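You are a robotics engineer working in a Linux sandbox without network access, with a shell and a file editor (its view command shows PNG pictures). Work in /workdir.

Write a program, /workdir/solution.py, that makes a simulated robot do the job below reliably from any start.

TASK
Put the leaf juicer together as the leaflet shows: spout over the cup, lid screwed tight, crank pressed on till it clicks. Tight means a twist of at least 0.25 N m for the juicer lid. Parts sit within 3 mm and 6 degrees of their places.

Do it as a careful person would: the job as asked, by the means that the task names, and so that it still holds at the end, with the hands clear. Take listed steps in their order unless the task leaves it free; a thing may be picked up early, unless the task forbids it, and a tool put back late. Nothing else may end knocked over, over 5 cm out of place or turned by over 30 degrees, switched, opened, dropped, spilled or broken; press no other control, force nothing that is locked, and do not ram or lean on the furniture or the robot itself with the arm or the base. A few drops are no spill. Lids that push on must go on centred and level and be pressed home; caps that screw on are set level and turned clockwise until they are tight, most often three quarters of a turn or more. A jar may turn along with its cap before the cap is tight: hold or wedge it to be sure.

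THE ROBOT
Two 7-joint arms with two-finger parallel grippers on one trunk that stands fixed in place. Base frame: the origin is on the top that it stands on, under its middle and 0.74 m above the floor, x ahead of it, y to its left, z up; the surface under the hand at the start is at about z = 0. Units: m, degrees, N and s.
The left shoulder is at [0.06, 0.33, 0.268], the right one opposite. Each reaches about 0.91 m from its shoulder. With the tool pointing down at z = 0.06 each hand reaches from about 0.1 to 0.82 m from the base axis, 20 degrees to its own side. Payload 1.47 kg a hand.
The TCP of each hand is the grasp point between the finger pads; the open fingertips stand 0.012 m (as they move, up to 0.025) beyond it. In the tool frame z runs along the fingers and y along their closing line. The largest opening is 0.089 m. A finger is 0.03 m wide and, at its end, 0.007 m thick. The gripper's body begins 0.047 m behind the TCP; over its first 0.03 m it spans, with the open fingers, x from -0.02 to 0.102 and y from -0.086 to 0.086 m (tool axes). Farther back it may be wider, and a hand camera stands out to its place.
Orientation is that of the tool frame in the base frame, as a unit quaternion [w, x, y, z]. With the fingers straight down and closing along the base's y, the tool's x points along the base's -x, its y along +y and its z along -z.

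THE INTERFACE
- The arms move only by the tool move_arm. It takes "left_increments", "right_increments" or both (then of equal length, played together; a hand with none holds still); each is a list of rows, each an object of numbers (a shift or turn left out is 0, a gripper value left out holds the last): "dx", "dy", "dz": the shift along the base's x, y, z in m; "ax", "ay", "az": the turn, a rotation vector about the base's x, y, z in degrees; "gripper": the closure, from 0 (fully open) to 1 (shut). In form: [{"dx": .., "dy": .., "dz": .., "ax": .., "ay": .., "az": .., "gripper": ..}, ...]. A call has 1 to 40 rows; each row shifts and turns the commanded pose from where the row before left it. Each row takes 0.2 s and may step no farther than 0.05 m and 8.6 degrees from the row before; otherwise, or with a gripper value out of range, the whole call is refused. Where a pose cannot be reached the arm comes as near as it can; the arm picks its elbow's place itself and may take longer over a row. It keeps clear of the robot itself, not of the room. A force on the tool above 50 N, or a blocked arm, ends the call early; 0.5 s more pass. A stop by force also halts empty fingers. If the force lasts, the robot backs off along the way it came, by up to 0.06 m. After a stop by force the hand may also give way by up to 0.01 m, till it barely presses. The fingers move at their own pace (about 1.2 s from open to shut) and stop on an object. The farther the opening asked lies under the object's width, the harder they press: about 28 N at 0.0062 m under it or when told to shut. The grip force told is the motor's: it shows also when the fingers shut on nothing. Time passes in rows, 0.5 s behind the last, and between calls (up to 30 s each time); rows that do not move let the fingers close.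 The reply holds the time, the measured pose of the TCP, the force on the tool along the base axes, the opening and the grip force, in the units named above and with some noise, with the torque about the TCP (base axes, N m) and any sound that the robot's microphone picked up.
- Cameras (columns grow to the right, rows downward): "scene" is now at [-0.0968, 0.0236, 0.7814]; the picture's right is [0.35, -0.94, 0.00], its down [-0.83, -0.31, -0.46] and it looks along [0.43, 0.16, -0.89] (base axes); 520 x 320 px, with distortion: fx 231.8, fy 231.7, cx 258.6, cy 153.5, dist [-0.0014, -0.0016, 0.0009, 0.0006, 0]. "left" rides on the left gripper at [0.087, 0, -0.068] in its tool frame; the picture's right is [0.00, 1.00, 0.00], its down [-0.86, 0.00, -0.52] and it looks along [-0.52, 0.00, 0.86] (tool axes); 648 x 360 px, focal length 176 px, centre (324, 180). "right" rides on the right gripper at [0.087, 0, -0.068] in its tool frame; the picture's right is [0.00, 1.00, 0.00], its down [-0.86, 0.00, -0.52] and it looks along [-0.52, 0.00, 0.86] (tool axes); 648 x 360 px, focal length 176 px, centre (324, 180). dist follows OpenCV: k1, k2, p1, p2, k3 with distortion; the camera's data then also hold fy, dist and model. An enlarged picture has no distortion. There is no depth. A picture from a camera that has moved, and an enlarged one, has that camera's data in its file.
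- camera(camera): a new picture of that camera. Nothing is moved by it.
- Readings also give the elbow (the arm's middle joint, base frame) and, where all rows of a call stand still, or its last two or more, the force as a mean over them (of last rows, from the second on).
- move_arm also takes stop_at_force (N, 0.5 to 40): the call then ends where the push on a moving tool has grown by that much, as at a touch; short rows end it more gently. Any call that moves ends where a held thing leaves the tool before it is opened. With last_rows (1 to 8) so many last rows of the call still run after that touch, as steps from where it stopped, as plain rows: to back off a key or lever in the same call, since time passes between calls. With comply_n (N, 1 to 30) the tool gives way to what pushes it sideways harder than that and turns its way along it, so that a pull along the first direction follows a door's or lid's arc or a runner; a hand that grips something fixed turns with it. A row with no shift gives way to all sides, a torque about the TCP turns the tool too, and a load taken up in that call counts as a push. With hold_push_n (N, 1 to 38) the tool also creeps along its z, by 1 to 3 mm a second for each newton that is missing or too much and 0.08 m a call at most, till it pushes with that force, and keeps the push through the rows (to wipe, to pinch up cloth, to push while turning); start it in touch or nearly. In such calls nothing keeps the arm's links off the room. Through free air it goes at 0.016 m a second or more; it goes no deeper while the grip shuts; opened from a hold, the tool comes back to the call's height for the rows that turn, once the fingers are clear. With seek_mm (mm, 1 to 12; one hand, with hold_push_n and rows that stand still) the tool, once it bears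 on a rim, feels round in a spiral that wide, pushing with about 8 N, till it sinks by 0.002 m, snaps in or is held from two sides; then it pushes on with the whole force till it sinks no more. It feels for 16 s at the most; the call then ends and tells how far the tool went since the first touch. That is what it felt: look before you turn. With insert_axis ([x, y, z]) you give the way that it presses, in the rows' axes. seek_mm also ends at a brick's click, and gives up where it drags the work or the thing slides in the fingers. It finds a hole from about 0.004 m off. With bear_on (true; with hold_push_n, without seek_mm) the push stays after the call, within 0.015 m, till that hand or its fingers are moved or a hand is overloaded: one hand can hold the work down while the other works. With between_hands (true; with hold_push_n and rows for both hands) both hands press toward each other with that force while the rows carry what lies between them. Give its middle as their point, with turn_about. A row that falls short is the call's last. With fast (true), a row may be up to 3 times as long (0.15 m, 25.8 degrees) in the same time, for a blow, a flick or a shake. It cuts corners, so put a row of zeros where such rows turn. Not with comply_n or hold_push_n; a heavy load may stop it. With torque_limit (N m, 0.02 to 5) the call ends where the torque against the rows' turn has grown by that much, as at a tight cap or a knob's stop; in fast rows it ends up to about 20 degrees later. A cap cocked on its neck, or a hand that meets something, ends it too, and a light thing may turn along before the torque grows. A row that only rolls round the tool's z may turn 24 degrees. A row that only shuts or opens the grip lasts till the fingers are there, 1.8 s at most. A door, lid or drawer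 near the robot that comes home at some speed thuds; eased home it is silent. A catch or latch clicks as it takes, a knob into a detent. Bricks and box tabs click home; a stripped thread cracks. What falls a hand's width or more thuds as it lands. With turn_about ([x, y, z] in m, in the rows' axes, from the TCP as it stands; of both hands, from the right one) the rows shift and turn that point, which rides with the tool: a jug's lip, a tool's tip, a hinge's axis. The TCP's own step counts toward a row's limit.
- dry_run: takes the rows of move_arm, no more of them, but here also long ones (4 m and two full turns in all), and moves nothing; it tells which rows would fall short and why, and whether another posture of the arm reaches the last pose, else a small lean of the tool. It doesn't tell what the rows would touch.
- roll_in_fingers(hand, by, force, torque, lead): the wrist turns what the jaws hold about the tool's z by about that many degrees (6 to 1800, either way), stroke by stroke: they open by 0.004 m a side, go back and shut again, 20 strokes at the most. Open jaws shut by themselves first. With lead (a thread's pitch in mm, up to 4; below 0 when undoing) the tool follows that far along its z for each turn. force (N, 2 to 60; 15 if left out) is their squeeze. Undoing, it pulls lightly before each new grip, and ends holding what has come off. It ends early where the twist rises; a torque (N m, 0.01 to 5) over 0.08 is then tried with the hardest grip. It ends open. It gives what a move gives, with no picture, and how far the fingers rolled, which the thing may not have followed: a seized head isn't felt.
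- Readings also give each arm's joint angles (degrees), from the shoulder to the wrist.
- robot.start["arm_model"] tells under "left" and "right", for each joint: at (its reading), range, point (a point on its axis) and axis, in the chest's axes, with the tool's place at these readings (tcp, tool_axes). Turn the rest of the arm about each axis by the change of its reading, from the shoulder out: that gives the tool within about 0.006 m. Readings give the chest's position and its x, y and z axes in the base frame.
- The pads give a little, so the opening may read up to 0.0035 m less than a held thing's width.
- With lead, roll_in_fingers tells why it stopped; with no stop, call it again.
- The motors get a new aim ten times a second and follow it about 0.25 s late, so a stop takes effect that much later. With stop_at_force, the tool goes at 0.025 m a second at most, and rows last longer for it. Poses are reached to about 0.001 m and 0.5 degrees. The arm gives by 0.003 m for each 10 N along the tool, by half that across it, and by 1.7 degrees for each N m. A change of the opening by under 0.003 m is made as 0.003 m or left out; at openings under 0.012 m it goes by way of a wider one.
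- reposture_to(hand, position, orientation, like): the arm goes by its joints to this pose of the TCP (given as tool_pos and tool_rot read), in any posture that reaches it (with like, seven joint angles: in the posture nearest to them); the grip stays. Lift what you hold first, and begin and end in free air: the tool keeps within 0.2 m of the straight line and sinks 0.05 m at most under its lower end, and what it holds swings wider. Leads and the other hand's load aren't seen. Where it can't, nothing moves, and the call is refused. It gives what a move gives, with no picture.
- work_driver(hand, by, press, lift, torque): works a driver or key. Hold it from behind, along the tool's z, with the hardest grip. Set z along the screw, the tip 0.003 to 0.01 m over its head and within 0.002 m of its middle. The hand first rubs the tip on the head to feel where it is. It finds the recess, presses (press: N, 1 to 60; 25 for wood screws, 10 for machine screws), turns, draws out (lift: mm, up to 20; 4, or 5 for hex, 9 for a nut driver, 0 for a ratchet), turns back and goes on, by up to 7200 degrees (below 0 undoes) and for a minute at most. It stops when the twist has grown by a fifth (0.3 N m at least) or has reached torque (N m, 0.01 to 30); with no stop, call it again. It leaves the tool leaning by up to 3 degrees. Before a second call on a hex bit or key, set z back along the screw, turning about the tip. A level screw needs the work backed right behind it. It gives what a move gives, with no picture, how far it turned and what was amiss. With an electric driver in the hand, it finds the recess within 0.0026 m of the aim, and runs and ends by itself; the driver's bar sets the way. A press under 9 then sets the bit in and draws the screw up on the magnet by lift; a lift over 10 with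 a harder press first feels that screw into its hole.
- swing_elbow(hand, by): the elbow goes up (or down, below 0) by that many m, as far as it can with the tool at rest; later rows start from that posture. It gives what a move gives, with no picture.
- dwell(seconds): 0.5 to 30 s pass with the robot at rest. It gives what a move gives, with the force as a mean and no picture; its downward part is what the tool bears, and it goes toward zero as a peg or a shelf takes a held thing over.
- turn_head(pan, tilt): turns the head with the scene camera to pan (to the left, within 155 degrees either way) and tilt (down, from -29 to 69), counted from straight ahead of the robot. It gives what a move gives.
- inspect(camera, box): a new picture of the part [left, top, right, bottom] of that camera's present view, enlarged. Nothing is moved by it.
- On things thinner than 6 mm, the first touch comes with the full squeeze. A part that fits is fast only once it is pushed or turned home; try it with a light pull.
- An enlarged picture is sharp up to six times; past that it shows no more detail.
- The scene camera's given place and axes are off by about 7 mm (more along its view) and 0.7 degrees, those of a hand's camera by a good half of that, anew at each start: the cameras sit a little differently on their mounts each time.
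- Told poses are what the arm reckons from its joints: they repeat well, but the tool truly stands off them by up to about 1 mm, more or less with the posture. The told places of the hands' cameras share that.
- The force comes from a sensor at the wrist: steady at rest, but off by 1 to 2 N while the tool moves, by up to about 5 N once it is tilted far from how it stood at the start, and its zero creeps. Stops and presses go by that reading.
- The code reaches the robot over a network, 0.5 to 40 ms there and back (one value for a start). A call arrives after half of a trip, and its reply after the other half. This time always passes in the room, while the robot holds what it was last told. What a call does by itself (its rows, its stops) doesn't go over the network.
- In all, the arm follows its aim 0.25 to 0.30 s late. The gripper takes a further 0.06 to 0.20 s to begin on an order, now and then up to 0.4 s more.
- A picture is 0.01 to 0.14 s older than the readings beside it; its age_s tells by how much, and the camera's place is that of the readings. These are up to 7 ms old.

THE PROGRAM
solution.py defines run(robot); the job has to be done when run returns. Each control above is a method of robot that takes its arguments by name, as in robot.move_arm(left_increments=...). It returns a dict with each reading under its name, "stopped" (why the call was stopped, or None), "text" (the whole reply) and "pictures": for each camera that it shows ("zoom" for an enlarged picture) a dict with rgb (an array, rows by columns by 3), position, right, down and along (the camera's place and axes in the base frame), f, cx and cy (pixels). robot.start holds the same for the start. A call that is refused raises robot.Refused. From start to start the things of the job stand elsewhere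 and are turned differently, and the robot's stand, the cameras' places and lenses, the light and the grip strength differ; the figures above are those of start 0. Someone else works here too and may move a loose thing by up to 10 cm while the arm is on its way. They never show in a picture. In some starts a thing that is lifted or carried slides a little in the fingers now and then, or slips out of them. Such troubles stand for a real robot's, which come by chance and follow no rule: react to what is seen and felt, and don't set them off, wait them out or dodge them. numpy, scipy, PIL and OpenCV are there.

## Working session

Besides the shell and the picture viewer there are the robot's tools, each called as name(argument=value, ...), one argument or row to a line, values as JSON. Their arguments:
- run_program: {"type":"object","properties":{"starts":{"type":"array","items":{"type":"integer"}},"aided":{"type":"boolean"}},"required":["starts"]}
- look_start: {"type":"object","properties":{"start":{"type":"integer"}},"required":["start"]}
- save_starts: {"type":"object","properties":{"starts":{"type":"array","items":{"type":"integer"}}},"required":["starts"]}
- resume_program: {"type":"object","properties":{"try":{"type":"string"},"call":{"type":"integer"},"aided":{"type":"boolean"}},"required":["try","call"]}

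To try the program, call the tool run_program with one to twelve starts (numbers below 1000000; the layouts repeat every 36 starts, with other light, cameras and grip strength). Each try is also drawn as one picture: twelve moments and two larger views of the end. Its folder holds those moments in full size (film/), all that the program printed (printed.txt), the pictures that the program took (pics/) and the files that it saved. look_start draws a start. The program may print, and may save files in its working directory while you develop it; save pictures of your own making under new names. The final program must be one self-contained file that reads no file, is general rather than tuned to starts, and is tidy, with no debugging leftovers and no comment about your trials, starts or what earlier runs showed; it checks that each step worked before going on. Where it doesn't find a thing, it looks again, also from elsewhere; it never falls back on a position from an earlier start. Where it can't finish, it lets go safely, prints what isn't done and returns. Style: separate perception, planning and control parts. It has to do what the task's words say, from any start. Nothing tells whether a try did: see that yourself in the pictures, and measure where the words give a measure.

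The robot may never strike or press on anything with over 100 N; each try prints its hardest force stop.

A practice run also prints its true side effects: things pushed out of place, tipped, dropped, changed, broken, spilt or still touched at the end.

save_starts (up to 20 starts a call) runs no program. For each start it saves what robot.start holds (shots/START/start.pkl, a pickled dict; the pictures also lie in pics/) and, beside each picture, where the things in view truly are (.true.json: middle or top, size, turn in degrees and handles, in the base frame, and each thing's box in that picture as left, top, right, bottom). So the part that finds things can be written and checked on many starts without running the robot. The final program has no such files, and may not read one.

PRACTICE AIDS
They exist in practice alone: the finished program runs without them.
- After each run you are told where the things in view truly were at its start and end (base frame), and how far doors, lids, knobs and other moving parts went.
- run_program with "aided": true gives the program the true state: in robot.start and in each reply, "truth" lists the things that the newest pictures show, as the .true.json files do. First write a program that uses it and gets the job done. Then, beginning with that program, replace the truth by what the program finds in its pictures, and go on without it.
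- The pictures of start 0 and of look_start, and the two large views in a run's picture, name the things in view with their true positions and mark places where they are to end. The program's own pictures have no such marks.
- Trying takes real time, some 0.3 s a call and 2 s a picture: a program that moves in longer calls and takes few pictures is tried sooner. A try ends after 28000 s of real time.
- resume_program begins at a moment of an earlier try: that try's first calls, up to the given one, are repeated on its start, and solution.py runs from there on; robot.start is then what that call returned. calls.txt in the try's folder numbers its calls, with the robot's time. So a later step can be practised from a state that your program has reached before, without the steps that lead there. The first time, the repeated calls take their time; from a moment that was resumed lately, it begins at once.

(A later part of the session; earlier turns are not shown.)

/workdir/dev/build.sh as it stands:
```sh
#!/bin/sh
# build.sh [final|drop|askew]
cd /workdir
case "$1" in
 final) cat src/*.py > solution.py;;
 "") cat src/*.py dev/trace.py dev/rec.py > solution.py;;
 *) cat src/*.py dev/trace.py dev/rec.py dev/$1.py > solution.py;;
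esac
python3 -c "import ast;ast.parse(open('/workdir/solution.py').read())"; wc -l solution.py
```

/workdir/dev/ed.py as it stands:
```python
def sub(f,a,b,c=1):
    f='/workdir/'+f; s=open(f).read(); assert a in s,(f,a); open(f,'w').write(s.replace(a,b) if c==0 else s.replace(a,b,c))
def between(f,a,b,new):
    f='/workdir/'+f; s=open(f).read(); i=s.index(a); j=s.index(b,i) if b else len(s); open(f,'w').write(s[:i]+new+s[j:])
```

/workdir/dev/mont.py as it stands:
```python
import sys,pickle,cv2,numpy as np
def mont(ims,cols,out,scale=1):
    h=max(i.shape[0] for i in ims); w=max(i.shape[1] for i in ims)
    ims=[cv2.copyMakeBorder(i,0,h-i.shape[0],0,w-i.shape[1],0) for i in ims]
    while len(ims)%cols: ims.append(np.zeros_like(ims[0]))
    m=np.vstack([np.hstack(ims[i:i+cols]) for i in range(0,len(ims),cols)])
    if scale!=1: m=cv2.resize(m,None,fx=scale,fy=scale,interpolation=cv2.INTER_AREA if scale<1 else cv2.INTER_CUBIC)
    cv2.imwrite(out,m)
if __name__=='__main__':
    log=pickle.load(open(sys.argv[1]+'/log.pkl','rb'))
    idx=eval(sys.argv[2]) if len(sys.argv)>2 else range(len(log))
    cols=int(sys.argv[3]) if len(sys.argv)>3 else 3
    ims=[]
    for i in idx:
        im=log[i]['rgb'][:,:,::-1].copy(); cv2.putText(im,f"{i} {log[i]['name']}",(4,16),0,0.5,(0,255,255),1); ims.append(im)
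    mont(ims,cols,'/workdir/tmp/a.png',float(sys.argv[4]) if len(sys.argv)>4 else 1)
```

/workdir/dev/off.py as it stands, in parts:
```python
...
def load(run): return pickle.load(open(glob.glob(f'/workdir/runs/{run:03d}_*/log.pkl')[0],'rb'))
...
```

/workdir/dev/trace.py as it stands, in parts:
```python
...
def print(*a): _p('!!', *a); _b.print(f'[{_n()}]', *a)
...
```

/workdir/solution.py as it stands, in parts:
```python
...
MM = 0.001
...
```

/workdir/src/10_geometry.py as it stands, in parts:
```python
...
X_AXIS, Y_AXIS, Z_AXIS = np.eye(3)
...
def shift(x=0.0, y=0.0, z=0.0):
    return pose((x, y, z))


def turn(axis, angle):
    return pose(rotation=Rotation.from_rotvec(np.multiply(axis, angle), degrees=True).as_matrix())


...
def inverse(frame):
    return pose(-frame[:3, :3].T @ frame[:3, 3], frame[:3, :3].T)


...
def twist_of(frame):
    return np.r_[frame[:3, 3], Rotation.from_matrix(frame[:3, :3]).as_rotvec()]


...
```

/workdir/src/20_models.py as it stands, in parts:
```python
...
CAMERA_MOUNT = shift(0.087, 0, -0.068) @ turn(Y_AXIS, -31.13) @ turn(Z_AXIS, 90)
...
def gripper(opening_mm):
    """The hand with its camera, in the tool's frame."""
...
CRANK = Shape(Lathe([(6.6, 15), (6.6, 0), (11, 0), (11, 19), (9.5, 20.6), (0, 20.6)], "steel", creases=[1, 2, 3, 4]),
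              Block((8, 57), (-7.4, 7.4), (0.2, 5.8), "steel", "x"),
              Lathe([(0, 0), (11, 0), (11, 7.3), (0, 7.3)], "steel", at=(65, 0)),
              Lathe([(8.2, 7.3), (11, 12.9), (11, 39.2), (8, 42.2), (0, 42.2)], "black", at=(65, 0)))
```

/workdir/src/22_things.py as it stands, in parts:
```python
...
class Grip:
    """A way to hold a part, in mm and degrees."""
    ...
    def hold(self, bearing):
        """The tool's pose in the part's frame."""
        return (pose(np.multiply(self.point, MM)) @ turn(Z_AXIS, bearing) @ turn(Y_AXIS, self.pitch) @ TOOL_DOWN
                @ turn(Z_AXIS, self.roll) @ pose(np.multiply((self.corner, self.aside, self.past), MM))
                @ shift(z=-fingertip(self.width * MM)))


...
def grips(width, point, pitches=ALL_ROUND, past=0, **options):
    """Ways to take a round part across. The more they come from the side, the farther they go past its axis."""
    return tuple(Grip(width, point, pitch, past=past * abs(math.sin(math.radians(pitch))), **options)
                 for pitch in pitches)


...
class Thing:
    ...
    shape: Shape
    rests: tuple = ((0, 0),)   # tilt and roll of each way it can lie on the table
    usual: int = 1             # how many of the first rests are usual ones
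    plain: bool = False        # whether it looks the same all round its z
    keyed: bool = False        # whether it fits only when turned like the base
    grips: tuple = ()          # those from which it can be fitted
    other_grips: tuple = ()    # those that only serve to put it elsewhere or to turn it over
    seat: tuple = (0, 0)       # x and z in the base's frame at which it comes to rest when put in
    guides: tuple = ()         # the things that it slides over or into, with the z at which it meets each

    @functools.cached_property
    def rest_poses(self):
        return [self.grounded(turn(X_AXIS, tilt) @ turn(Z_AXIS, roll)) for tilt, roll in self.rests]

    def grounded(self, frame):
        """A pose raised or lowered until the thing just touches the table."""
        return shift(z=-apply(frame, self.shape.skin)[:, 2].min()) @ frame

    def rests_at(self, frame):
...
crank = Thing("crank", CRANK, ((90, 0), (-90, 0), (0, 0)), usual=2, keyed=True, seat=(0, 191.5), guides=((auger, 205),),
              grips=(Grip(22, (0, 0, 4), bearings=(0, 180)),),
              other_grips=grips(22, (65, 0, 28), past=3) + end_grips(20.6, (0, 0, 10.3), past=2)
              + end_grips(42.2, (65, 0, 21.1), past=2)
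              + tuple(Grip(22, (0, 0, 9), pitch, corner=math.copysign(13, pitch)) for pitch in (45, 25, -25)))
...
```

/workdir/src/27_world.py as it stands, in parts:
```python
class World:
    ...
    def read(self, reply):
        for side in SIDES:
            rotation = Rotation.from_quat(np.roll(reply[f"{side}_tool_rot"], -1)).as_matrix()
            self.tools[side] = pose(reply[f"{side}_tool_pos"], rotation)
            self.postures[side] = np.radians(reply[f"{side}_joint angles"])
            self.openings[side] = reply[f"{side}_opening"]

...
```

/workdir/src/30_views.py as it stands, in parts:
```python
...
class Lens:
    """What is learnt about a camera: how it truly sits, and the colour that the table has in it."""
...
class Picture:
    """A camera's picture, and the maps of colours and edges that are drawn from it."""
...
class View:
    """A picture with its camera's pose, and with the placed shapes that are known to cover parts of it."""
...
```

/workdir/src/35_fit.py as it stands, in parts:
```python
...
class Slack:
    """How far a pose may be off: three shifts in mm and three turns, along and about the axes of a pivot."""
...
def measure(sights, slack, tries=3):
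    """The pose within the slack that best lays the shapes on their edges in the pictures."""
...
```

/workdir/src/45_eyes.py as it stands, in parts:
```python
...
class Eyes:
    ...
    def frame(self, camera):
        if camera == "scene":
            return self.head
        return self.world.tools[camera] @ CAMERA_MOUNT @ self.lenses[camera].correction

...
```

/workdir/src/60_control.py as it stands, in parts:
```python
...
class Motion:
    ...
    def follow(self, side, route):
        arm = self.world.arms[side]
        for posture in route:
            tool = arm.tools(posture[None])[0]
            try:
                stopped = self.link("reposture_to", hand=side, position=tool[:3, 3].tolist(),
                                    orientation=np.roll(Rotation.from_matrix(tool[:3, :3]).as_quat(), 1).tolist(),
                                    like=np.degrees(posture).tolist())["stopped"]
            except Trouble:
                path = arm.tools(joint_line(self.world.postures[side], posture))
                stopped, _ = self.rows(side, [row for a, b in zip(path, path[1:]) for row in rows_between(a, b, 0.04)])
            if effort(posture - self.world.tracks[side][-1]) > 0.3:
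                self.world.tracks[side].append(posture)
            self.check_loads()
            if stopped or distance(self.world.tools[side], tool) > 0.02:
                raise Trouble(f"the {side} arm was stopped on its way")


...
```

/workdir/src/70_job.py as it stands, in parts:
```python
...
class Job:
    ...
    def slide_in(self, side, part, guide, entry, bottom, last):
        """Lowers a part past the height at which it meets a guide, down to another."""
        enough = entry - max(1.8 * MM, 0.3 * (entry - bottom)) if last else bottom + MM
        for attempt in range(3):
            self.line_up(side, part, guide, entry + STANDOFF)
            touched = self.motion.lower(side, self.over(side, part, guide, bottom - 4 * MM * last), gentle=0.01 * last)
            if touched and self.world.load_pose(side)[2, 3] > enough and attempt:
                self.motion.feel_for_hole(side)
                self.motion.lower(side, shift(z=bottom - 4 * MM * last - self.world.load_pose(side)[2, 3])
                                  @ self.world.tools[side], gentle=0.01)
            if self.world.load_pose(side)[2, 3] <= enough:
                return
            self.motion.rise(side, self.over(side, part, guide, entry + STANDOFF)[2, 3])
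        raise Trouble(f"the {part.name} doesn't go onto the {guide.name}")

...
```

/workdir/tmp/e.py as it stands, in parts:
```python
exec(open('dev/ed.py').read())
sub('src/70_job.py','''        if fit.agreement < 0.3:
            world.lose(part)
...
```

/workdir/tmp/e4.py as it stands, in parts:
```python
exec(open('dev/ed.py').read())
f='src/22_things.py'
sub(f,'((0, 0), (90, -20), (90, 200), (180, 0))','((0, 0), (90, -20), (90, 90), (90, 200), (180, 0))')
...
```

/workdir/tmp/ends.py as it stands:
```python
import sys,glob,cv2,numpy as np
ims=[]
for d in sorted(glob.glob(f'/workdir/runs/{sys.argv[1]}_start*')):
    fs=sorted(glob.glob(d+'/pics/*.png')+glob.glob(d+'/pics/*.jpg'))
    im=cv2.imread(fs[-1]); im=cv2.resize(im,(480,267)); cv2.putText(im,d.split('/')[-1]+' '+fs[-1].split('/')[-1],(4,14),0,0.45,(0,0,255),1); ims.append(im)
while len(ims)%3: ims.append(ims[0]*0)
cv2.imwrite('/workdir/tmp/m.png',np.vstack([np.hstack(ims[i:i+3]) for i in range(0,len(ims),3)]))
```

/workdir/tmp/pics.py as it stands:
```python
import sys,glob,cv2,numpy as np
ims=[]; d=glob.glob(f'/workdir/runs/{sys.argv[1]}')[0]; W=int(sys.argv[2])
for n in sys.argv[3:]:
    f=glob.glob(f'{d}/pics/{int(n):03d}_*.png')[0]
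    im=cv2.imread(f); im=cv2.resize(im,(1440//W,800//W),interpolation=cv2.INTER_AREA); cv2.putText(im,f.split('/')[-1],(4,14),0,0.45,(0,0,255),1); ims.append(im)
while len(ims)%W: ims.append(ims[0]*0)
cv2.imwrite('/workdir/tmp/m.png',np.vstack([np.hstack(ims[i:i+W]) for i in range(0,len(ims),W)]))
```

View /workdir/tmp/m.png

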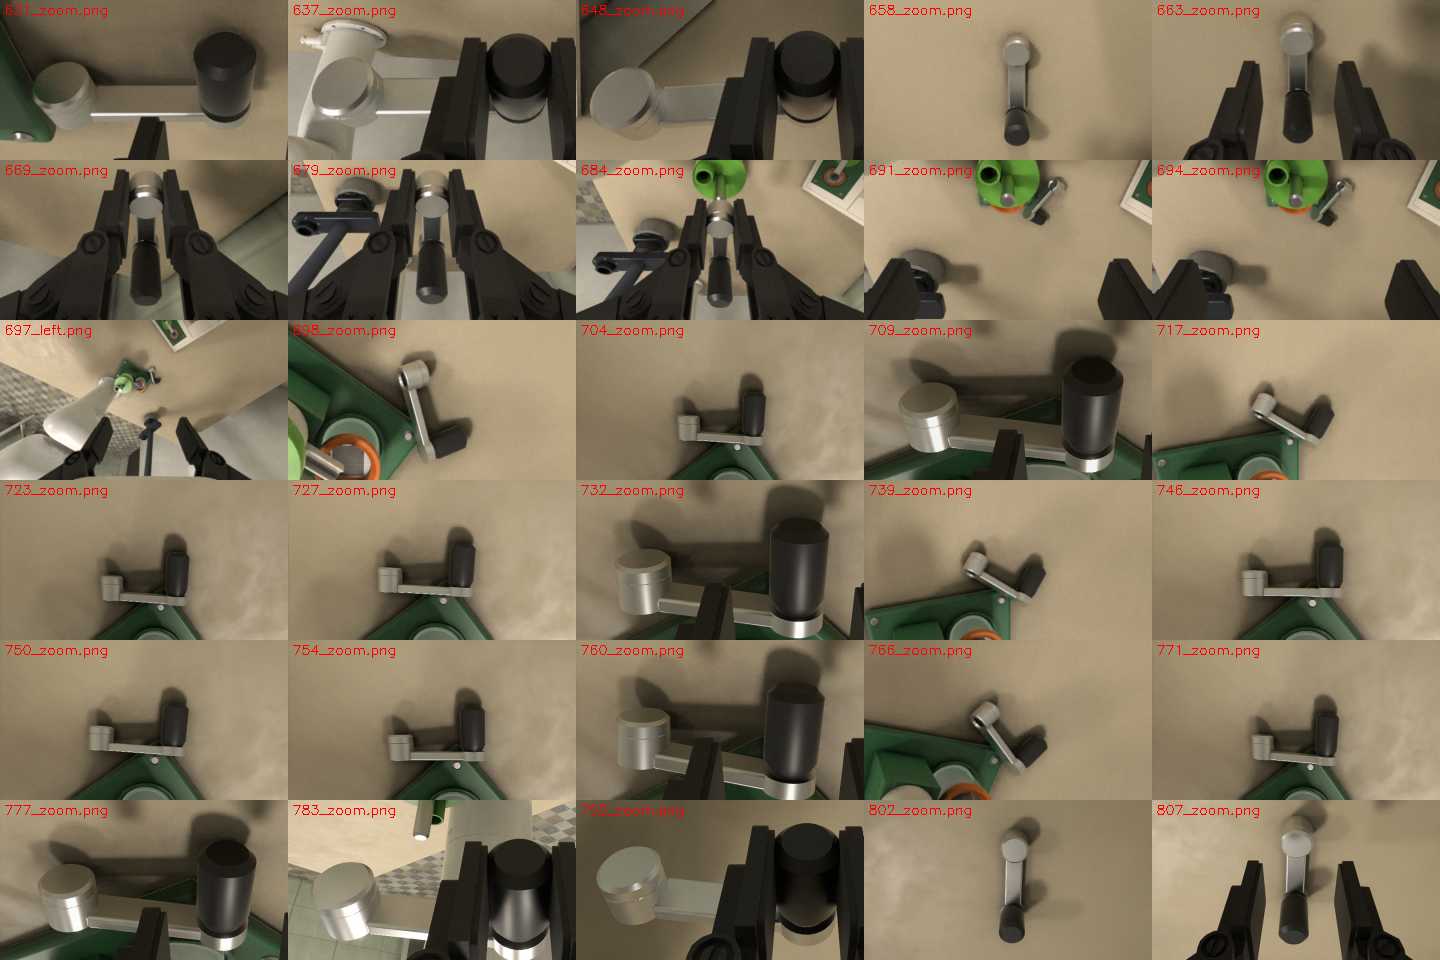

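```bash
cd /workdir; for r in 031 032 033 034 035 038 039 040 042 046 047; do cat runs/${r}_*/printed.txt; done | sed 's/^\[[0-9]*\] //; s/Trouble: //; s/\.$//' | grep -v "cpu\|put together" | cut -c1-70 | sort | uniq -c | sort -rn | head -30; sed -n 75,144p src/60_control.py; awk '$1>=630 && $1<=650' runs/047_start118/calls.txt | tr '\n' ';'; cat runs/047_start118/pics/684_zoom.json; python3 tmp/pics.py 047_start118 2 679 684 829 833
```

```text
     24 the cup isn't where it was
     19 the crank slipped out of the fingers
     18 the bowl slipped out of the fingers
     17 the cup slipped out of the fingers
     14 the seal ring slipped out of the fingers
     13 the basket slipped out of the fingers
     11 the auger slipped out of the fingers
     10 the cup doesn't go onto the base
     10    [refused] reposture_to it found no way there; nothing moved
      9 the sieve isn't under the hand
      9 the lid slipped out of the fingers
      9 the cup isn't under the hand
      8 the basket isn't under the hand
      7 the right arm has no free way
      7 the left arm was stopped on its way
      7 the crank isn't under the hand
      7 neither hand can bring the crank to its place
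      6 the sieve wasn't found
      6 the seal ring wasn't found
      5 the spout isn't where it seemed to be
      5 the sieve slipped out of the fingers
      4 something is in the way of the crank
      4 neither hand can bring the cup to its place
      3 the seal ring isn't under the hand
      3 the fingers didn't close on the seal ring
      3 the bowl doesn't come within easy reach
      2 the seal ring isn't where it was
      2 the right hand didn't get where it should
      2 the fingers didn't get round the crank
      2 the cup doesn't sit in the fingers as it should
            raise Trouble(f"the {side} hand didn't get where it should")

    def lower(self, side, target, gentle=0.006, force=4):
        """Takes the tool to a pose below, slowly over the last stretch. Tells whether it touched something."""
        start = self.world.tools[side]
        if start[2, 3] - target[2, 3] > gentle + MM:
            near = shift(z=gentle) @ target
            rows = rows_between(start, near, 0.005) + rows_between(near, target, 0.0015)
        else:
            rows = rows_between(start, target, 0.0015)
        return self.rows(side, rows, stop_at_force=force)[0]

    def ease(self, side, way):
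        """Shifts the tool by a vector, gently at first."""
        start = self.world.tools[side]
        eased = pose(unit(way) * min(length(way), 0.016)) @ start
        self.rows(side, rows_between(start, eased, 0.008) + rows_between(eased, pose(way) @ start, 0.025))

    def rise(self, side, height):
        """Takes the tool straight up to this height."""
        way = height - self.world.tools[side][2, 3]
        if way > MM:
            self.ease(side, way * Z_AXIS)

    def back_off(self, side, site):
        """Takes the tool out along a site's straight way, if it is on that way."""
        outward, left = unit((site.entry - site.tool)[:3, 3]), (site.entry - self.world.tools[side])[:3, 3]
        if left @ outward > MM and length(np.cross(left, outward)) < 0.06:
            self.ease(side, left @ outward * outward)

    def press(self, side, force, rows=10, **options):
        """Pushes along the fingers with this force for a while. Gives the reply's text."""
        return self.rows(side, np.zeros((rows, 6)), hold_push_n=force, **options)[1]

    def feel_for_hole(self, side):
        self.press(side, 8, seek_mm=3, insert_axis=[0, 0, -1])

    def travel(self, side, stops, later=()):
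        """Takes an arm through the air to the first of some postures, and the other one out of the way of all."""
        try:
            retreat, advance = self.airspace.routes(side, stops, later)
        except NoWay:
            self.follow(side, self.airspace.route_home(side))
            retreat, advance = self.airspace.routes(side, stops, later)
        self.follow(other(side), retreat)
        self.follow(side, advance)

    def follow(self, side, route):
        arm = self.world.arms[side]
        for posture in route:
            tool = arm.tools(posture[None])[0]
            try:
                stopped = self.link("reposture_to", hand=side, position=tool[:3, 3].tolist(),
                                    orientation=np.roll(Rotation.from_matrix(tool[:3, :3]).as_quat(), 1).tolist(),
                                    like=np.degrees(posture).tolist())["stopped"]
            except Trouble:
                path = arm.tools(joint_line(self.world.postures[side], posture))
                stopped, _ = self.rows(side, [row for a, b in zip(path, path[1:]) for row in rows_between(a, b, 0.04)])
            if effort(posture - self.world.tracks[side][-1]) > 0.3:
                self.world.tracks[side].append(posture)
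            self.check_loads()
            if stopped or distance(self.world.tools[side], tool) > 0.02:
                raise Trouble(f"the {side} arm was stopped on its way")


def rows_between(start, end, step):
    """Equal twists, along and about the base's axes, that lead from one pose to another."""
    twist = np.r_[end[:3, 3] - start[:3, 3], twist_of(end @ inverse(start))[3:]]
    count = int(max(np.linalg.norm(twist[:3]) / step, np.degrees(np.linalg.norm(twist[3:])) / 7)) + 1
    return [twist / count] * count
630 916.6 s dwell;631 916.6 s inspect;632 917.7 s move_arm;633 919.0 s move_arm;634 920.1 s move_arm;635 921.5 s move_arm;636 923.0 s move_arm;637 924.0 s dwell;638 924.0 s inspect;639 925.4 s reposture_to;640 926.4 s dwell;641 926.5 s inspect;642 928.9 s reposture_to;643 929.9 s dwell;644 929.9 s camera;645 930.7 s inspect;646 940.1 s move_arm;647 941.8 s reposture_to;648 943.4 s reposture_to;649 944.4 s dwell;650 944.4 s camera;{"position": [0.1892, 0.36, 0.3084], "right": [1.0, 0.0073, -0.0037], "down": [0.0082, -0.8595, 0.5112], "along": [0.0007, -0.5112, -0.8595], "f": 326.1, "cx": 322.1, "cy": 44.8, "age_s": 0.021}
```

View /workdir/tmp/m.png

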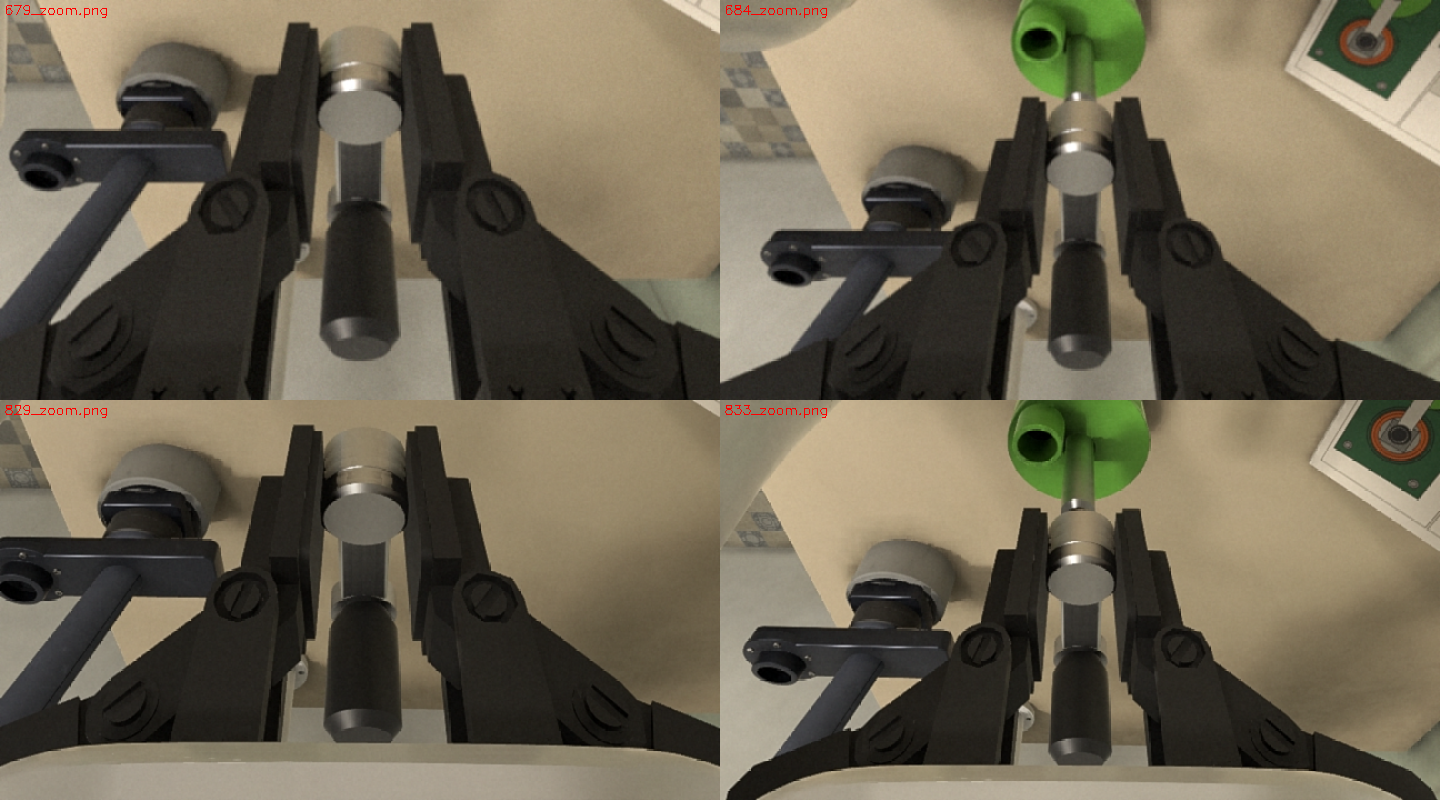

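```bash
cd /workdir; cat > tmp/c118.py <<'E'
exec(open('/workdir/dev/lib.py').read())
def pic(n):
    f=f'/workdir/runs/047_start118/pics/{n:03d}_zoom.png'; d=json.load(open(f[:-4]+'.json')); d['rgb']=cv2.imread(f)[:,:,::-1].copy(); return d
lens=Lens(); lens.table_tint=np.array([0.1,0.1,0.5])
for b in (0,180):
  nominal=inverse(crank.grips[0].hold(b))
  for n in (669,679,684,813,829,833,836):
    d=pic(n); v=View(Picture(d,lens),CAMERA_MOUNT,[(gripper(20),np.eye(4))])
    out=[]
    best=max((measure([(v,CRANK)],Slack(shift(z=0.012)@turn(Y_AXIS,a)@shift(z=-0.012)@nominal,(3,2,3),(2,4,2),pivot=shift(z=0.012)),5) for a in (-16,-8,0,8,16)),key=lambda f:f.agreement)
    tight=measure([(v,CRANK)],Slack(nominal,(2,.7,2),(1,3,2),pivot=shift(z=0.012)))
    for f in (best,tight):
        t=twist_of(f.frame@inverse(nominal)); out.append('agr %.2f d %s rot %s'%(f.agreement,np.round((f.frame-nominal)[:3,3]*1000,1),np.degrees(t[3:]).round(1)))
    if best.agreement>0.45: print(b,n,*out)
E
python3 tmp/c118.py 2>&1 | cut -c1-200; grep -l "crank isn't seen" runs/*/printed.txt; grep -h "load crank" runs/03[2389]*/trace.txt | awk '{print $5}' | sort -n | awk '{a[NR]=$1} END{print NR,a[1],a[int(NR*.02)],a[int(NR*.1)],a[int(NR*.5)]}'
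```

```text
0 669 agr 0.69 d [ 1.4  0.6 -4.7] rot [ 0.4 -0.4 -0. ] agr 0.66 d [ 0.6  0.4 -3.9] rot [-0.  -0.7 -0.2]
0 679 agr 0.67 d [ 1.3  0.7 -4.6] rot [-0.4 -0.4  0.1] agr 0.65 d [ 0.6  0.5 -4. ] rot [-0.2 -0.7 -0.1]
0 684 agr 0.64 d [-1.5 -0.5 -4. ] rot [-0.   0.6 -1. ] agr 0.59 d [-1.1  0.  -2.7] rot [ 0.2 -1.3 -0.5]
0 813 agr 0.78 d [-7.5  1.4  8.6] rot [-1.   0.4 -0.1] agr 0.72 d [-6.6  1.1  7.9] rot [-0.6  0.6 -0.2]
0 829 agr 0.78 d [-6.6  1.3  8.4] rot [-0.6  3.6  0.1] agr 0.72 d [-5.8  1.2  7.7] rot [-0.6  3.9 -0. ]
0 833 agr 0.81 d [-6.5  1.2  8.2] rot [-0.5  3.6  0.1] agr 0.52 d [-0.1  0.7  3.3] rot [-0.5  6.3 -0.6]
0 836 agr 0.79 d [-6.3  1.2  8.1] rot [-0.4  3.7  0.1] agr 0.53 d [0.2 0.8 3.1] rot [-0.5  6.5 -0.5]
180 669 agr 0.63 d [ 1.1  0.7 -4.8] rot [-0.3 -1.4  0.3] agr 0.46 d [-1.9  0.1 -2.5] rot [ 0.  -2.4 -0.3]
180 679 agr 0.63 d [ 1.6  0.7 -4.9] rot [-0.  -0.4  0.1] agr 0.46 d [-1.4  0.3 -2.8] rot [-0.  -2.3  0.5]
180 684 agr 0.56 d [ 0.9  0.8 -4.7] rot [-0.4 -1.7  2. ] agr 0.49 d [-1.   0.4 -3. ] rot [-0.2 -1.6  3. ]
180 813 agr 0.60 d [2.6 1.1 1.1] rot [-0.5  6.1 -0. ] agr 0.55 d [0.8 0.7 2.1] rot [-0.1  4.  -0.2]
180 829 agr 0.60 d [-0.3  0.9  1.8] rot [ 0.3 -6.3  0.1] agr 0.42 d [-0.6  0.5  0.4] rot [ 0.  -0.1 -0.3]
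180 833 agr 0.50 d [-1.8  1.8  0.7] rot [ -2.2 -16.9   2.8] agr 0.45 d [-1.   1.5  0.6] rot [-0.7 -0.7  4.4]
180 836 agr 0.54 d [-3.3  0.8  3.5] rot [-0.2 -9.4  2.3] agr 0.42 d [1.3 0.1 1.2] rot [-0.2  5.  -5.6]
runs/047_start118/printed.txt
220 0.46 0.57 0.76 0.85
```

```bash
cd /workdir; python3 - <<'E'
import glob,re,collections
import numpy as np
seat=dict(cup=12,sieve=50,bowl=78,basket=97,seal=148,auger=99.5,lid=144,crank=191.5)
Z=collections.defaultdict(list)
for f in sorted(glob.glob('runs/03[1-9]*/trace.txt')+glob.glob('runs/04*/trace.txt')):
    part=None
    for l in open(f):
        m=re.match(r'\[\d+\] plan (\w+).*',l)
        if m: part=m[1] if ' seat ' in l else None
        m=re.match(r'\[\d+\]\s+touched \S+ above target \[\s*(\S+)\s+(\S+)\s+(\S+)\s*\]',l)
        if m and part: Z[part].append(float(m[3])-seat[part])
for p,z in Z.items(): z=np.sort(z); print(p,len(z),'median %.1f'%np.median(z),'lowest %.1f'%z[0],'highest',z[-7:].round(1))
E
python3 - <<'E'
import glob
for d in sorted(glob.glob('/workdir/runs/04[67]_*')):
    L=[l.split() for l in open(d+'/calls.txt')]; 
    t=[float(l[1]) for l in L]; n=[l[3] for l in L]
    ins=[i for i in range(len(n)-8) if n[i:i+8]==['inspect']+['move_arm']*5+['dwell','inspect']]
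    print(d[-3:],[round(t[i+2]-t[i+1],1) for i in ins[-2:]],end='; ')
E
```

```text
cup 58 median 0.8 lowest -10.1 highest [2.2 2.3 2.4 2.6 2.7 2.7 2.9]
sieve 48 median 0.4 lowest -0.6 highest [0.9 0.9 1.  1.1 1.1 1.2 1.5]
bowl 42 median 0.9 lowest -0.3 highest [ 4.4 10.4 11.  11.2 11.7 11.8 11.9]
basket 37 median 1.2 lowest -96.1 highest [ 9.2  9.4  9.4  9.7  9.8  9.8 10.1]
seal 45 median 5.4 lowest -145.6 highest [ 7.7  7.9  8.1  8.9  9.1  9.1 10.1]
auger 35 median 0.3 lowest -1.6 highest [1.2 1.2 1.2 1.4 1.6 1.6 1.7]
lid 40 median 0.8 lowest -0.3 highest [ 2.2 13.1 13.2 13.5 13.5 13.6 13.8]
crank 34 median 0.6 lowest -190.5 highest [1.1 1.2 1.3 1.4 1.4 1.5 1.5]
110 [4.3, 2.7]; 111 [4.6, 2.5]; 112 [4.0, 2.5]; 113 [4.2, 2.6]; 114 [4.4, 2.6]; 115 [4.3, 2.6]; 116 [4.2, 2.7]; 117 [4.3, 2.8]; 118 [1.3, 2.8]; 119 [1.0, 1.0]; 120 [4.4, 2.7]; 121 [4.4, 2.5]; 122 [4.1, 2.6]; 123 [4.3, 2.6]; 124 [4.2, 2.7]; 125 [4.4, 2.5]; 
```

```bash
cd /workdir; python3 - <<'E'
exec(open('dev/ed.py').read())
sub('src/22_things.py','''    guides: tuple = ()         # the things that it slides over or into, with the z at which it meets each
''','''    guides: tuple = ()         # the things that it slides over or into, with the z at which it meets each
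    caught: float = 0.3        # share of the way from its last guide to its seat after which it may be let go
''')
sub('src/22_things.py','''              grips=(Grip(22, (0, 0, 4), bearings=(0, 180)),),''','''              caught=0.7, grips=(Grip(22, (0, 0, 4), bearings=(0, 180)),),''')
sub('src/70_job.py','max(1.8 * MM, 0.3 * (entry - bottom))','max(1.8 * MM, part.caught * (entry - bottom))')
E
awk 'length>120' src/*.py; dev/build.sh final; cp solution.py backup/solution_048.py; cp -r src backup/src_v13; diff backup/solution_046.py solution.py | cut -c1-150
```

```text
2801 solution.py
502a503
>     caught: float = 0.3        # share of the way from its last guide to its seat after which it may be let go
546c547
<              other_grips=tuple(Grip(8.5, (0, 0, 2.5), pitch, aside=aside, corner=math.copysign(15, pitch), spare=10.5)
---
>              other_grips=tuple(Grip(7, (0, 0, 2.5), pitch, aside=aside, corner=math.copysign(15, pitch), spare=12)
555c556
<               grips=(Grip(22, (0, 0, 4), bearings=(0, 180)),),
---
>               caught=0.7, grips=(Grip(22, (0, 0, 4), bearings=(0, 180)),),
1140a1142
> ENOUGH_IN_VIEW = 0.5   # share of a thing's edges
1144c1146,1149
<     """What may lie near a point, by a close view, the best first. `rests` tells how each thing may lie."""
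---
>     """What may lie near a point, by a close view, the best first. `rests` tells how each thing may lie.
> 
>     A pose of which too little is in view isn't given itself, but it rules out those that fit less well.
>     """
1153c1158
<     found = []
---
>     found, best_hidden = [], 0
1157,1158c1162,1166
<             found.append(Sighting(rating(view, thing, fit), thing, laid_like(fit.frame, frame)))
<     return sorted(found, key=lambda sighting: -sighting.score)
---
>             if fit.in_view < ENOUGH_IN_VIEW:
>                 best_hidden = max(best_hidden, rating(view, thing, fit, ENOUGH_IN_VIEW / 2))
>             else:
>                 found.append(Sighting(rating(view, thing, fit), thing, laid_like(fit.frame, frame)))
>     return sorted((sighting for sighting in found if sighting.score > best_hidden), key=lambda each: -each.score)
1161c1169
< def rating(view, thing, fit):
---
> def rating(view, thing, fit, least_in_view=ENOUGH_IN_VIEW):
1163c1171
<     if fit.in_view < 0.5:
---
>     if fit.in_view < least_in_view:
1446a1455,1464
>     def finds_base_reversed(self, view, fit):
>         """Whether the base, whose plate is alike at both ends, fits a view better end for end. Enters it if so."""
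>         world = self.world
>         reverse = world.places[base] @ pose(BASE.middle * (2, 2, 0)) @ turn(Z_AXIS, 180)
>         rival = measure([(view.behind(world.things(without=[base])), BASE)], Slack(reverse, (8, 8, 0.7), (0.2, 0.2, 2)))
>         if rival.agreement < max(0.5, 1.1 * fit.agreement):
>             return False
>         world.places[base] = laid_like(rival.frame, reverse)
>         return True
> 
2527a2546,2547
>             if not world.fitted and self.eyes.finds_base_reversed(view, fit):
>                 raise Trouble("the base stands the other way round")
2569c2589
<         enough = entry - max(1.8 * MM, 0.3 * (entry - bottom)) if last else bottom + MM
---
>         enough = entry - max(1.8 * MM, part.caught * (entry - bottom)) if last else bottom + MM
```

run_program(
  starts=[126,127,128,129,130,131,154,155],
)

```text
start 126: the program ran to its end; ended at 783 s after 558 calls; force stops 0; side effects: none; picture: runs/049_start126/film.png
truly, at the start (base frame, m): juice cup middle [0.179, 0.257, 0.026], turned 45.0 degrees; foam sieve middle [0.263, 0.137, 0.012], turned 90.0 degrees; spouted bowl middle [0.399, 0.37, 0.035], turned -154.0 degrees; strainer basket middle [0.369, 0.518, 0.031], turned 120.0 degrees; seal ring middle [0.483, 0.474, 0.005], turned -46.0 degrees; juicer auger middle [0.669, 0.547, 0.053], turned -150.0 degrees; juicer lid middle [0.178, 0.442, 0.022], turned -21.0 degrees; juicer crank middle [0.119, 0.184, 0.011], turned 169.0 degrees; juicer leaflet middle [0.525, 0.144, 0.133], turned -136.0 degrees
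truly, at the end (base frame, m): juice cup middle [0.282, 0.298, 0.038], turned -106.0 degrees; foam sieve middle [0.282, 0.298, 0.062], turned 136.0 degrees; spouted bowl middle [0.317, 0.333, 0.113], turned -135.0 degrees; juicer auger middle [0.328, 0.344, 0.152], turned -164.0 degrees; juicer lid middle [0.328, 0.344, 0.157], turned 37.0 degrees; juicer crank middle [0.304, 0.32, 0.211], turned -135.0 degrees; juicer leaflet middle [0.525, 0.144, 0.133], turned -136.0 degrees
Trouble: the spout isn't where it seemed to be.
Trouble: the spout isn't where it seemed to be.
Trouble: the spout isn't where it seemed to be.
Trouble: the crank isn't under the hand.
The juicer is put together.

start 127: the program ran to its end; ended at 793 s after 553 calls; force stops 0; side effects: none; picture: runs/049_start127/film.png
truly, at the start (base frame, m): juice cup middle [0.189, -0.348, 0.026], turned 118.0 degrees; spouted bowl middle [0.076, 0.137, 0.035], turned -136.0 degrees; strainer basket middle [0.192, 0.104, 0.031], turned 159.0 degrees; seal ring middle [0.232, 0.203, 0.005], turned -25.0 degrees; juicer auger middle [-0.04, 0.135, 0.053], turned 125.0 degrees; juicer lid middle [0.032, -0.145, 0.022], turned 119.0 degrees; juicer crank middle [0.349, -0.324, 0.011], turned -160.0 degrees; juicer leaflet middle [0.526, -0.026, 0.133], turned -96.0 degrees
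truly, at the end (base frame, m): juice cup middle [0.188, -0.091, 0.038], turned 12.0 degrees; foam sieve middle [0.188, -0.091, 0.062], turned 114.0 degrees; spouted bowl middle [0.188, -0.041, 0.113], turned -90.0 degrees; juicer auger middle [0.188, -0.025, 0.152], turned -6.0 degrees; juicer lid middle [0.188, -0.025, 0.157], turned 155.0 degrees; juicer crank middle [0.188, -0.06, 0.211], turned -89.0 degrees; juicer leaflet middle [0.526, -0.026, 0.133], turned -96.0 degrees
Trouble: the auger slipped out of the fingers.
Trouble: the lid slipped out of the fingers.
Trouble: the crank slipped out of the fingers.
The juicer is put together.

start 128: the program ran to its end; ended at 597 s after 445 calls; force stops 0; side effects: none; picture: runs/049_start128/film.png
truly, at the start (base frame, m): juice cup middle [0.213, -0.062, 0.026], turned -45.0 degrees; foam sieve middle [0.116, 0.139, 0.012], turned 95.0 degrees; spouted bowl middle [0.336, 0.438, 0.035], turned 147.0 degrees; strainer basket middle [0.725, 0.551, 0.031], turned -12.0 degrees; seal ring middle [0.46, 0.324, 0.005], turned -80.0 degrees; juicer auger middle [0.544, 0.253, 0.053], turned -3.0 degrees; juicer lid middle [0.311, 0.029, 0.022], turned -69.0 degrees; juicer crank middle [0.373, 0.138, 0.011], turned -41.0 degrees; juicer leaflet middle [0.638, 0.087, 0.133], turned -138.0 degrees
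truly, at the end (base frame, m): juice cup middle [0.281, 0.227, 0.038], turned -16.0 degrees; foam sieve middle [0.281, 0.228, 0.062], turned 67.0 degrees; spouted bowl middle [0.317, 0.262, 0.113], turned -135.0 degrees; juicer auger middle [0.328, 0.273, 0.152], turned -3.0 degrees; juicer lid middle [0.328, 0.273, 0.157], turned -38.0 degrees; juicer crank middle [0.304, 0.249, 0.211], turned -135.0 degrees; juicer leaflet middle [0.638, 0.087, 0.133], turned -138.0 degrees
Trouble: the sieve isn't under the hand.
The juicer is put together.

start 129: the program ran to its end; ended at 605 s after 443 calls; force stops 0; side effects: none; picture: runs/049_start129/film.png
truly, at the start (base frame, m): juice cup middle [0.26, 0.268, 0.026], turned -76.0 degrees; foam sieve middle [0.216, -0.254, 0.012], turned -61.0 degrees; spouted bowl middle [0.403, 0.13, 0.035], turned -80.0 degrees; strainer basket middle [0.325, 0.554, 0.031], turned -37.0 degrees; seal ring middle [0.247, 0.481, 0.005], turned -74.0 degrees; juicer auger middle [0.171, 0.325, 0.053], turned 60.0 degrees; juicer lid middle [0.133, -0.016, 0.022], turned -95.0 degrees; juicer crank middle [0.322, -0.191, 0.011], turned -158.0 degrees; juicer leaflet middle [0.618, 0.074, 0.133], turned -80.0 degrees
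truly, at the end (base frame, m): juice cup middle [0.238, 0.059, 0.038], turned 179.0 degrees; foam sieve middle [0.238, 0.058, 0.062], turned -32.0 degrees; spouted bowl middle [0.238, 0.108, 0.113], turned -90.0 degrees; juicer auger middle [0.239, 0.123, 0.152], turned 119.0 degrees; juicer lid middle [0.238, 0.124, 0.157], turned -72.0 degrees; juicer crank middle [0.239, 0.09, 0.211], turned -90.0 degrees; juicer leaflet middle [0.618, 0.074, 0.133], turned -80.0 degrees
Trouble: the bowl isn't under the hand.
The juicer is put together.

start 130: the program ran to its end; ended at 787 s after 548 calls; force stops 0; side effects: none; picture: runs/049_start130/film.png
truly, at the start (base frame, m): juice cup middle [0.307, -0.151, 0.026], turned -83.0 degrees; foam sieve middle [0.496, -0.519, 0.012], turned -48.0 degrees; spouted bowl middle [0.114, 0.12, 0.035], turned 80.0 degrees; seal ring middle [0.028, -0.209, 0.005], turned -63.0 degrees; juicer auger middle [-0.022, -0.124, 0.053], turned 162.0 degrees; juicer lid middle [0.404, -0.271, 0.022], turned 62.0 degrees; juicer crank middle [0.562, -0.626, 0.011], turned 33.0 degrees; juicer leaflet middle [0.577, -0.055, 0.133], turned -36.0 degrees
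truly, at the end (base frame, m): juice cup middle [0.269, -0.286, 0.038], turned -128.0 degrees; foam sieve middle [0.268, -0.286, 0.062], turned -3.0 degrees; spouted bowl middle [0.233, -0.249, 0.113], turned -45.0 degrees; strainer basket middle [0.222, -0.238, 0.127], turned -180.0 degrees; seal ring middle [0.221, -0.238, 0.153], turned -64.0 degrees; juicer auger middle [0.222, -0.238, 0.152], turned -123.0 degrees; juicer lid middle [0.222, -0.238, 0.157], turned -24.0 degrees; juicer crank middle [0.246, -0.261, 0.211], turned -44.0 degrees
Trouble: the left arm was stopped on its way.
The juicer is put together.

start 131: the program ran to its end; ended at 670 s after 474 calls; force stops 0; side effects: none; picture: runs/049_start131/film.png
truly, at the start (base frame, m): juice cup middle [0.084, 0.089, 0.026], turned 50.0 degrees; foam sieve middle [0.163, 0.006, 0.012], turned -34.0 degrees; spouted bowl middle [0.424, 0.367, 0.035], turned 98.0 degrees; strainer basket middle [0.269, 0.542, 0.031], turned 136.0 degrees; seal ring middle [0.216, 0.333, 0.005], turned 119.0 degrees; juicer auger middle [0.271, 0.056, 0.053], turned -57.0 degrees; juicer lid middle [0.189, -0.147, 0.022], turned 46.0 degrees; juicer crank middle [-0.076, -0.106, 0.011], turned -130.0 degrees; juicer leaflet middle [0.576, 0.018, 0.133], turned -129.0 degrees
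truly, at the end (base frame, m): juice cup middle [0.209, 0.157, 0.038], turned -130.0 degrees; foam sieve middle [0.209, 0.156, 0.062], turned 11.0 degrees; spouted bowl middle [0.245, 0.191, 0.113], turned -135.0 degrees; juicer auger middle [0.257, 0.202, 0.152], turned -43.0 degrees; juicer lid middle [0.257, 0.202, 0.157], turned 79.0 degrees; juicer crank middle [0.234, 0.178, 0.211], turned -134.0 degrees
Trouble: the bowl isn't under the hand.
The juicer is put together.

start 154: the program ran to its end; ended at 963 s after 659 calls; force stops 0; side effects: none; picture: runs/049_start154/film.png
truly, at the start (base frame, m): juice cup middle [0.299, 0.068, 0.026], turned 165.0 degrees; foam sieve middle [0.099, 0.128, 0.012], turned -104.0 degrees; spouted bowl middle [0.329, 0.421, 0.035], turned 4.0 degrees; strainer basket middle [0.086, 0.442, 0.031], turned 96.0 degrees; seal ring middle [0.207, 0.453, 0.005], turned 50.0 degrees; juicer auger middle [0.331, 0.557, 0.053], turned -176.0 degrees; juicer lid middle [0.008, 0.221, 0.022], turned -107.0 degrees; juicer crank middle [0.307, 0.322, 0.011], turned 98.0 degrees; juicer leaflet middle [0.519, 0.352, 0.133], turned -99.0 degrees
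truly, at the end (base frame, m): juice cup middle [0.188, 0.209, 0.038], turned 38.0 degrees; foam sieve middle [0.188, 0.209, 0.062], turned 133.0 degrees; spouted bowl middle [0.189, 0.258, 0.113], turned -90.0 degrees; juicer auger middle [0.19, 0.274, 0.152], turned -161.0 degrees; juicer lid middle [0.189, 0.274, 0.157], turned 168.0 degrees; juicer crank middle [0.19, 0.241, 0.211], turned -90.0 degrees; juicer leaflet middle [0.519, 0.352, 0.133], turned -99.0 degrees
Trouble: the cup slipped out of the fingers.
Trouble: the seal ring slipped out of the fingers.
Trouble: the crank slipped out of the fingers.
Trouble: the crank slipped out of the fingers.
The juicer is put together.

start 155: the program ran to its end; ended at 632 s after 457 calls; force stops 0; side effects: none; picture: runs/049_start155/film.png
truly, at the start (base frame, m): juice cup middle [0.282, -0.518, 0.026], turned -109.0 degrees; foam sieve middle [0.515, -0.28, 0.012], turned -84.0 degrees; spouted bowl middle [0.26, -0.067, 0.035], turned 105.0 degrees; strainer basket middle [0.174, -0.011, 0.031], turned -171.0 degrees; seal ring middle [0.25, -0.203, 0.005], turned -146.0 degrees; juicer auger middle [0.366, -0.115, 0.053], turned -104.0 degrees; juicer lid middle [0.548, -0.591, 0.022], turned 21.0 degrees; juicer crank middle [0.165, -0.413, 0.011], turned 164.0 degrees; juicer leaflet middle [0.658, -0.141, 0.133], turned -45.0 degrees
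truly, at the end (base frame, m): juice cup middle [0.34, -0.356, 0.038], turned 26.0 degrees; foam sieve middle [0.34, -0.355, 0.062], turned -99.0 degrees; spouted bowl middle [0.304, -0.32, 0.113], turned -45.0 degrees; strainer basket middle [0.293, -0.309, 0.127], turned 129.0 degrees; seal ring middle [0.293, -0.309, 0.153], turned -176.0 degrees; juicer auger middle [0.294, -0.309, 0.152], turned -133.0 degrees; juicer lid middle [0.293, -0.309, 0.157], turned 49.0 degrees; juicer crank middle [0.317, -0.333, 0.211], turned -45.0 degrees; juicer leaflet middle [0.658, -0.141, 0.133], turned -45.0 degrees
The juicer is put together.
```

```bash
cd /workdir; python3 tmp/ends.py 049; cp tmp/m.png tmp/m2.png; python3 - <<'E'
import glob,cv2,numpy as np
fs=[f for f in sorted(glob.glob('/workdir/runs/049_start126/pics/*.png')) if 130<int(f.split('/')[-1][:3])<290]
ims=[]
for f in fs:
    im=cv2.resize(cv2.imread(f),(240,133),interpolation=cv2.INTER_AREA); cv2.putText(im,f.split('/')[-1][:-4],(2,12),0,0.4,(0,0,255),1); ims.append(im)
while len(ims)%6: ims.append(ims[0]*0)
cv2.imwrite('/workdir/tmp/m.png',np.vstack([np.hstack(ims[i:i+6]) for i in range(0,len(ims),6)]))
E
```

```text
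(no output)
```

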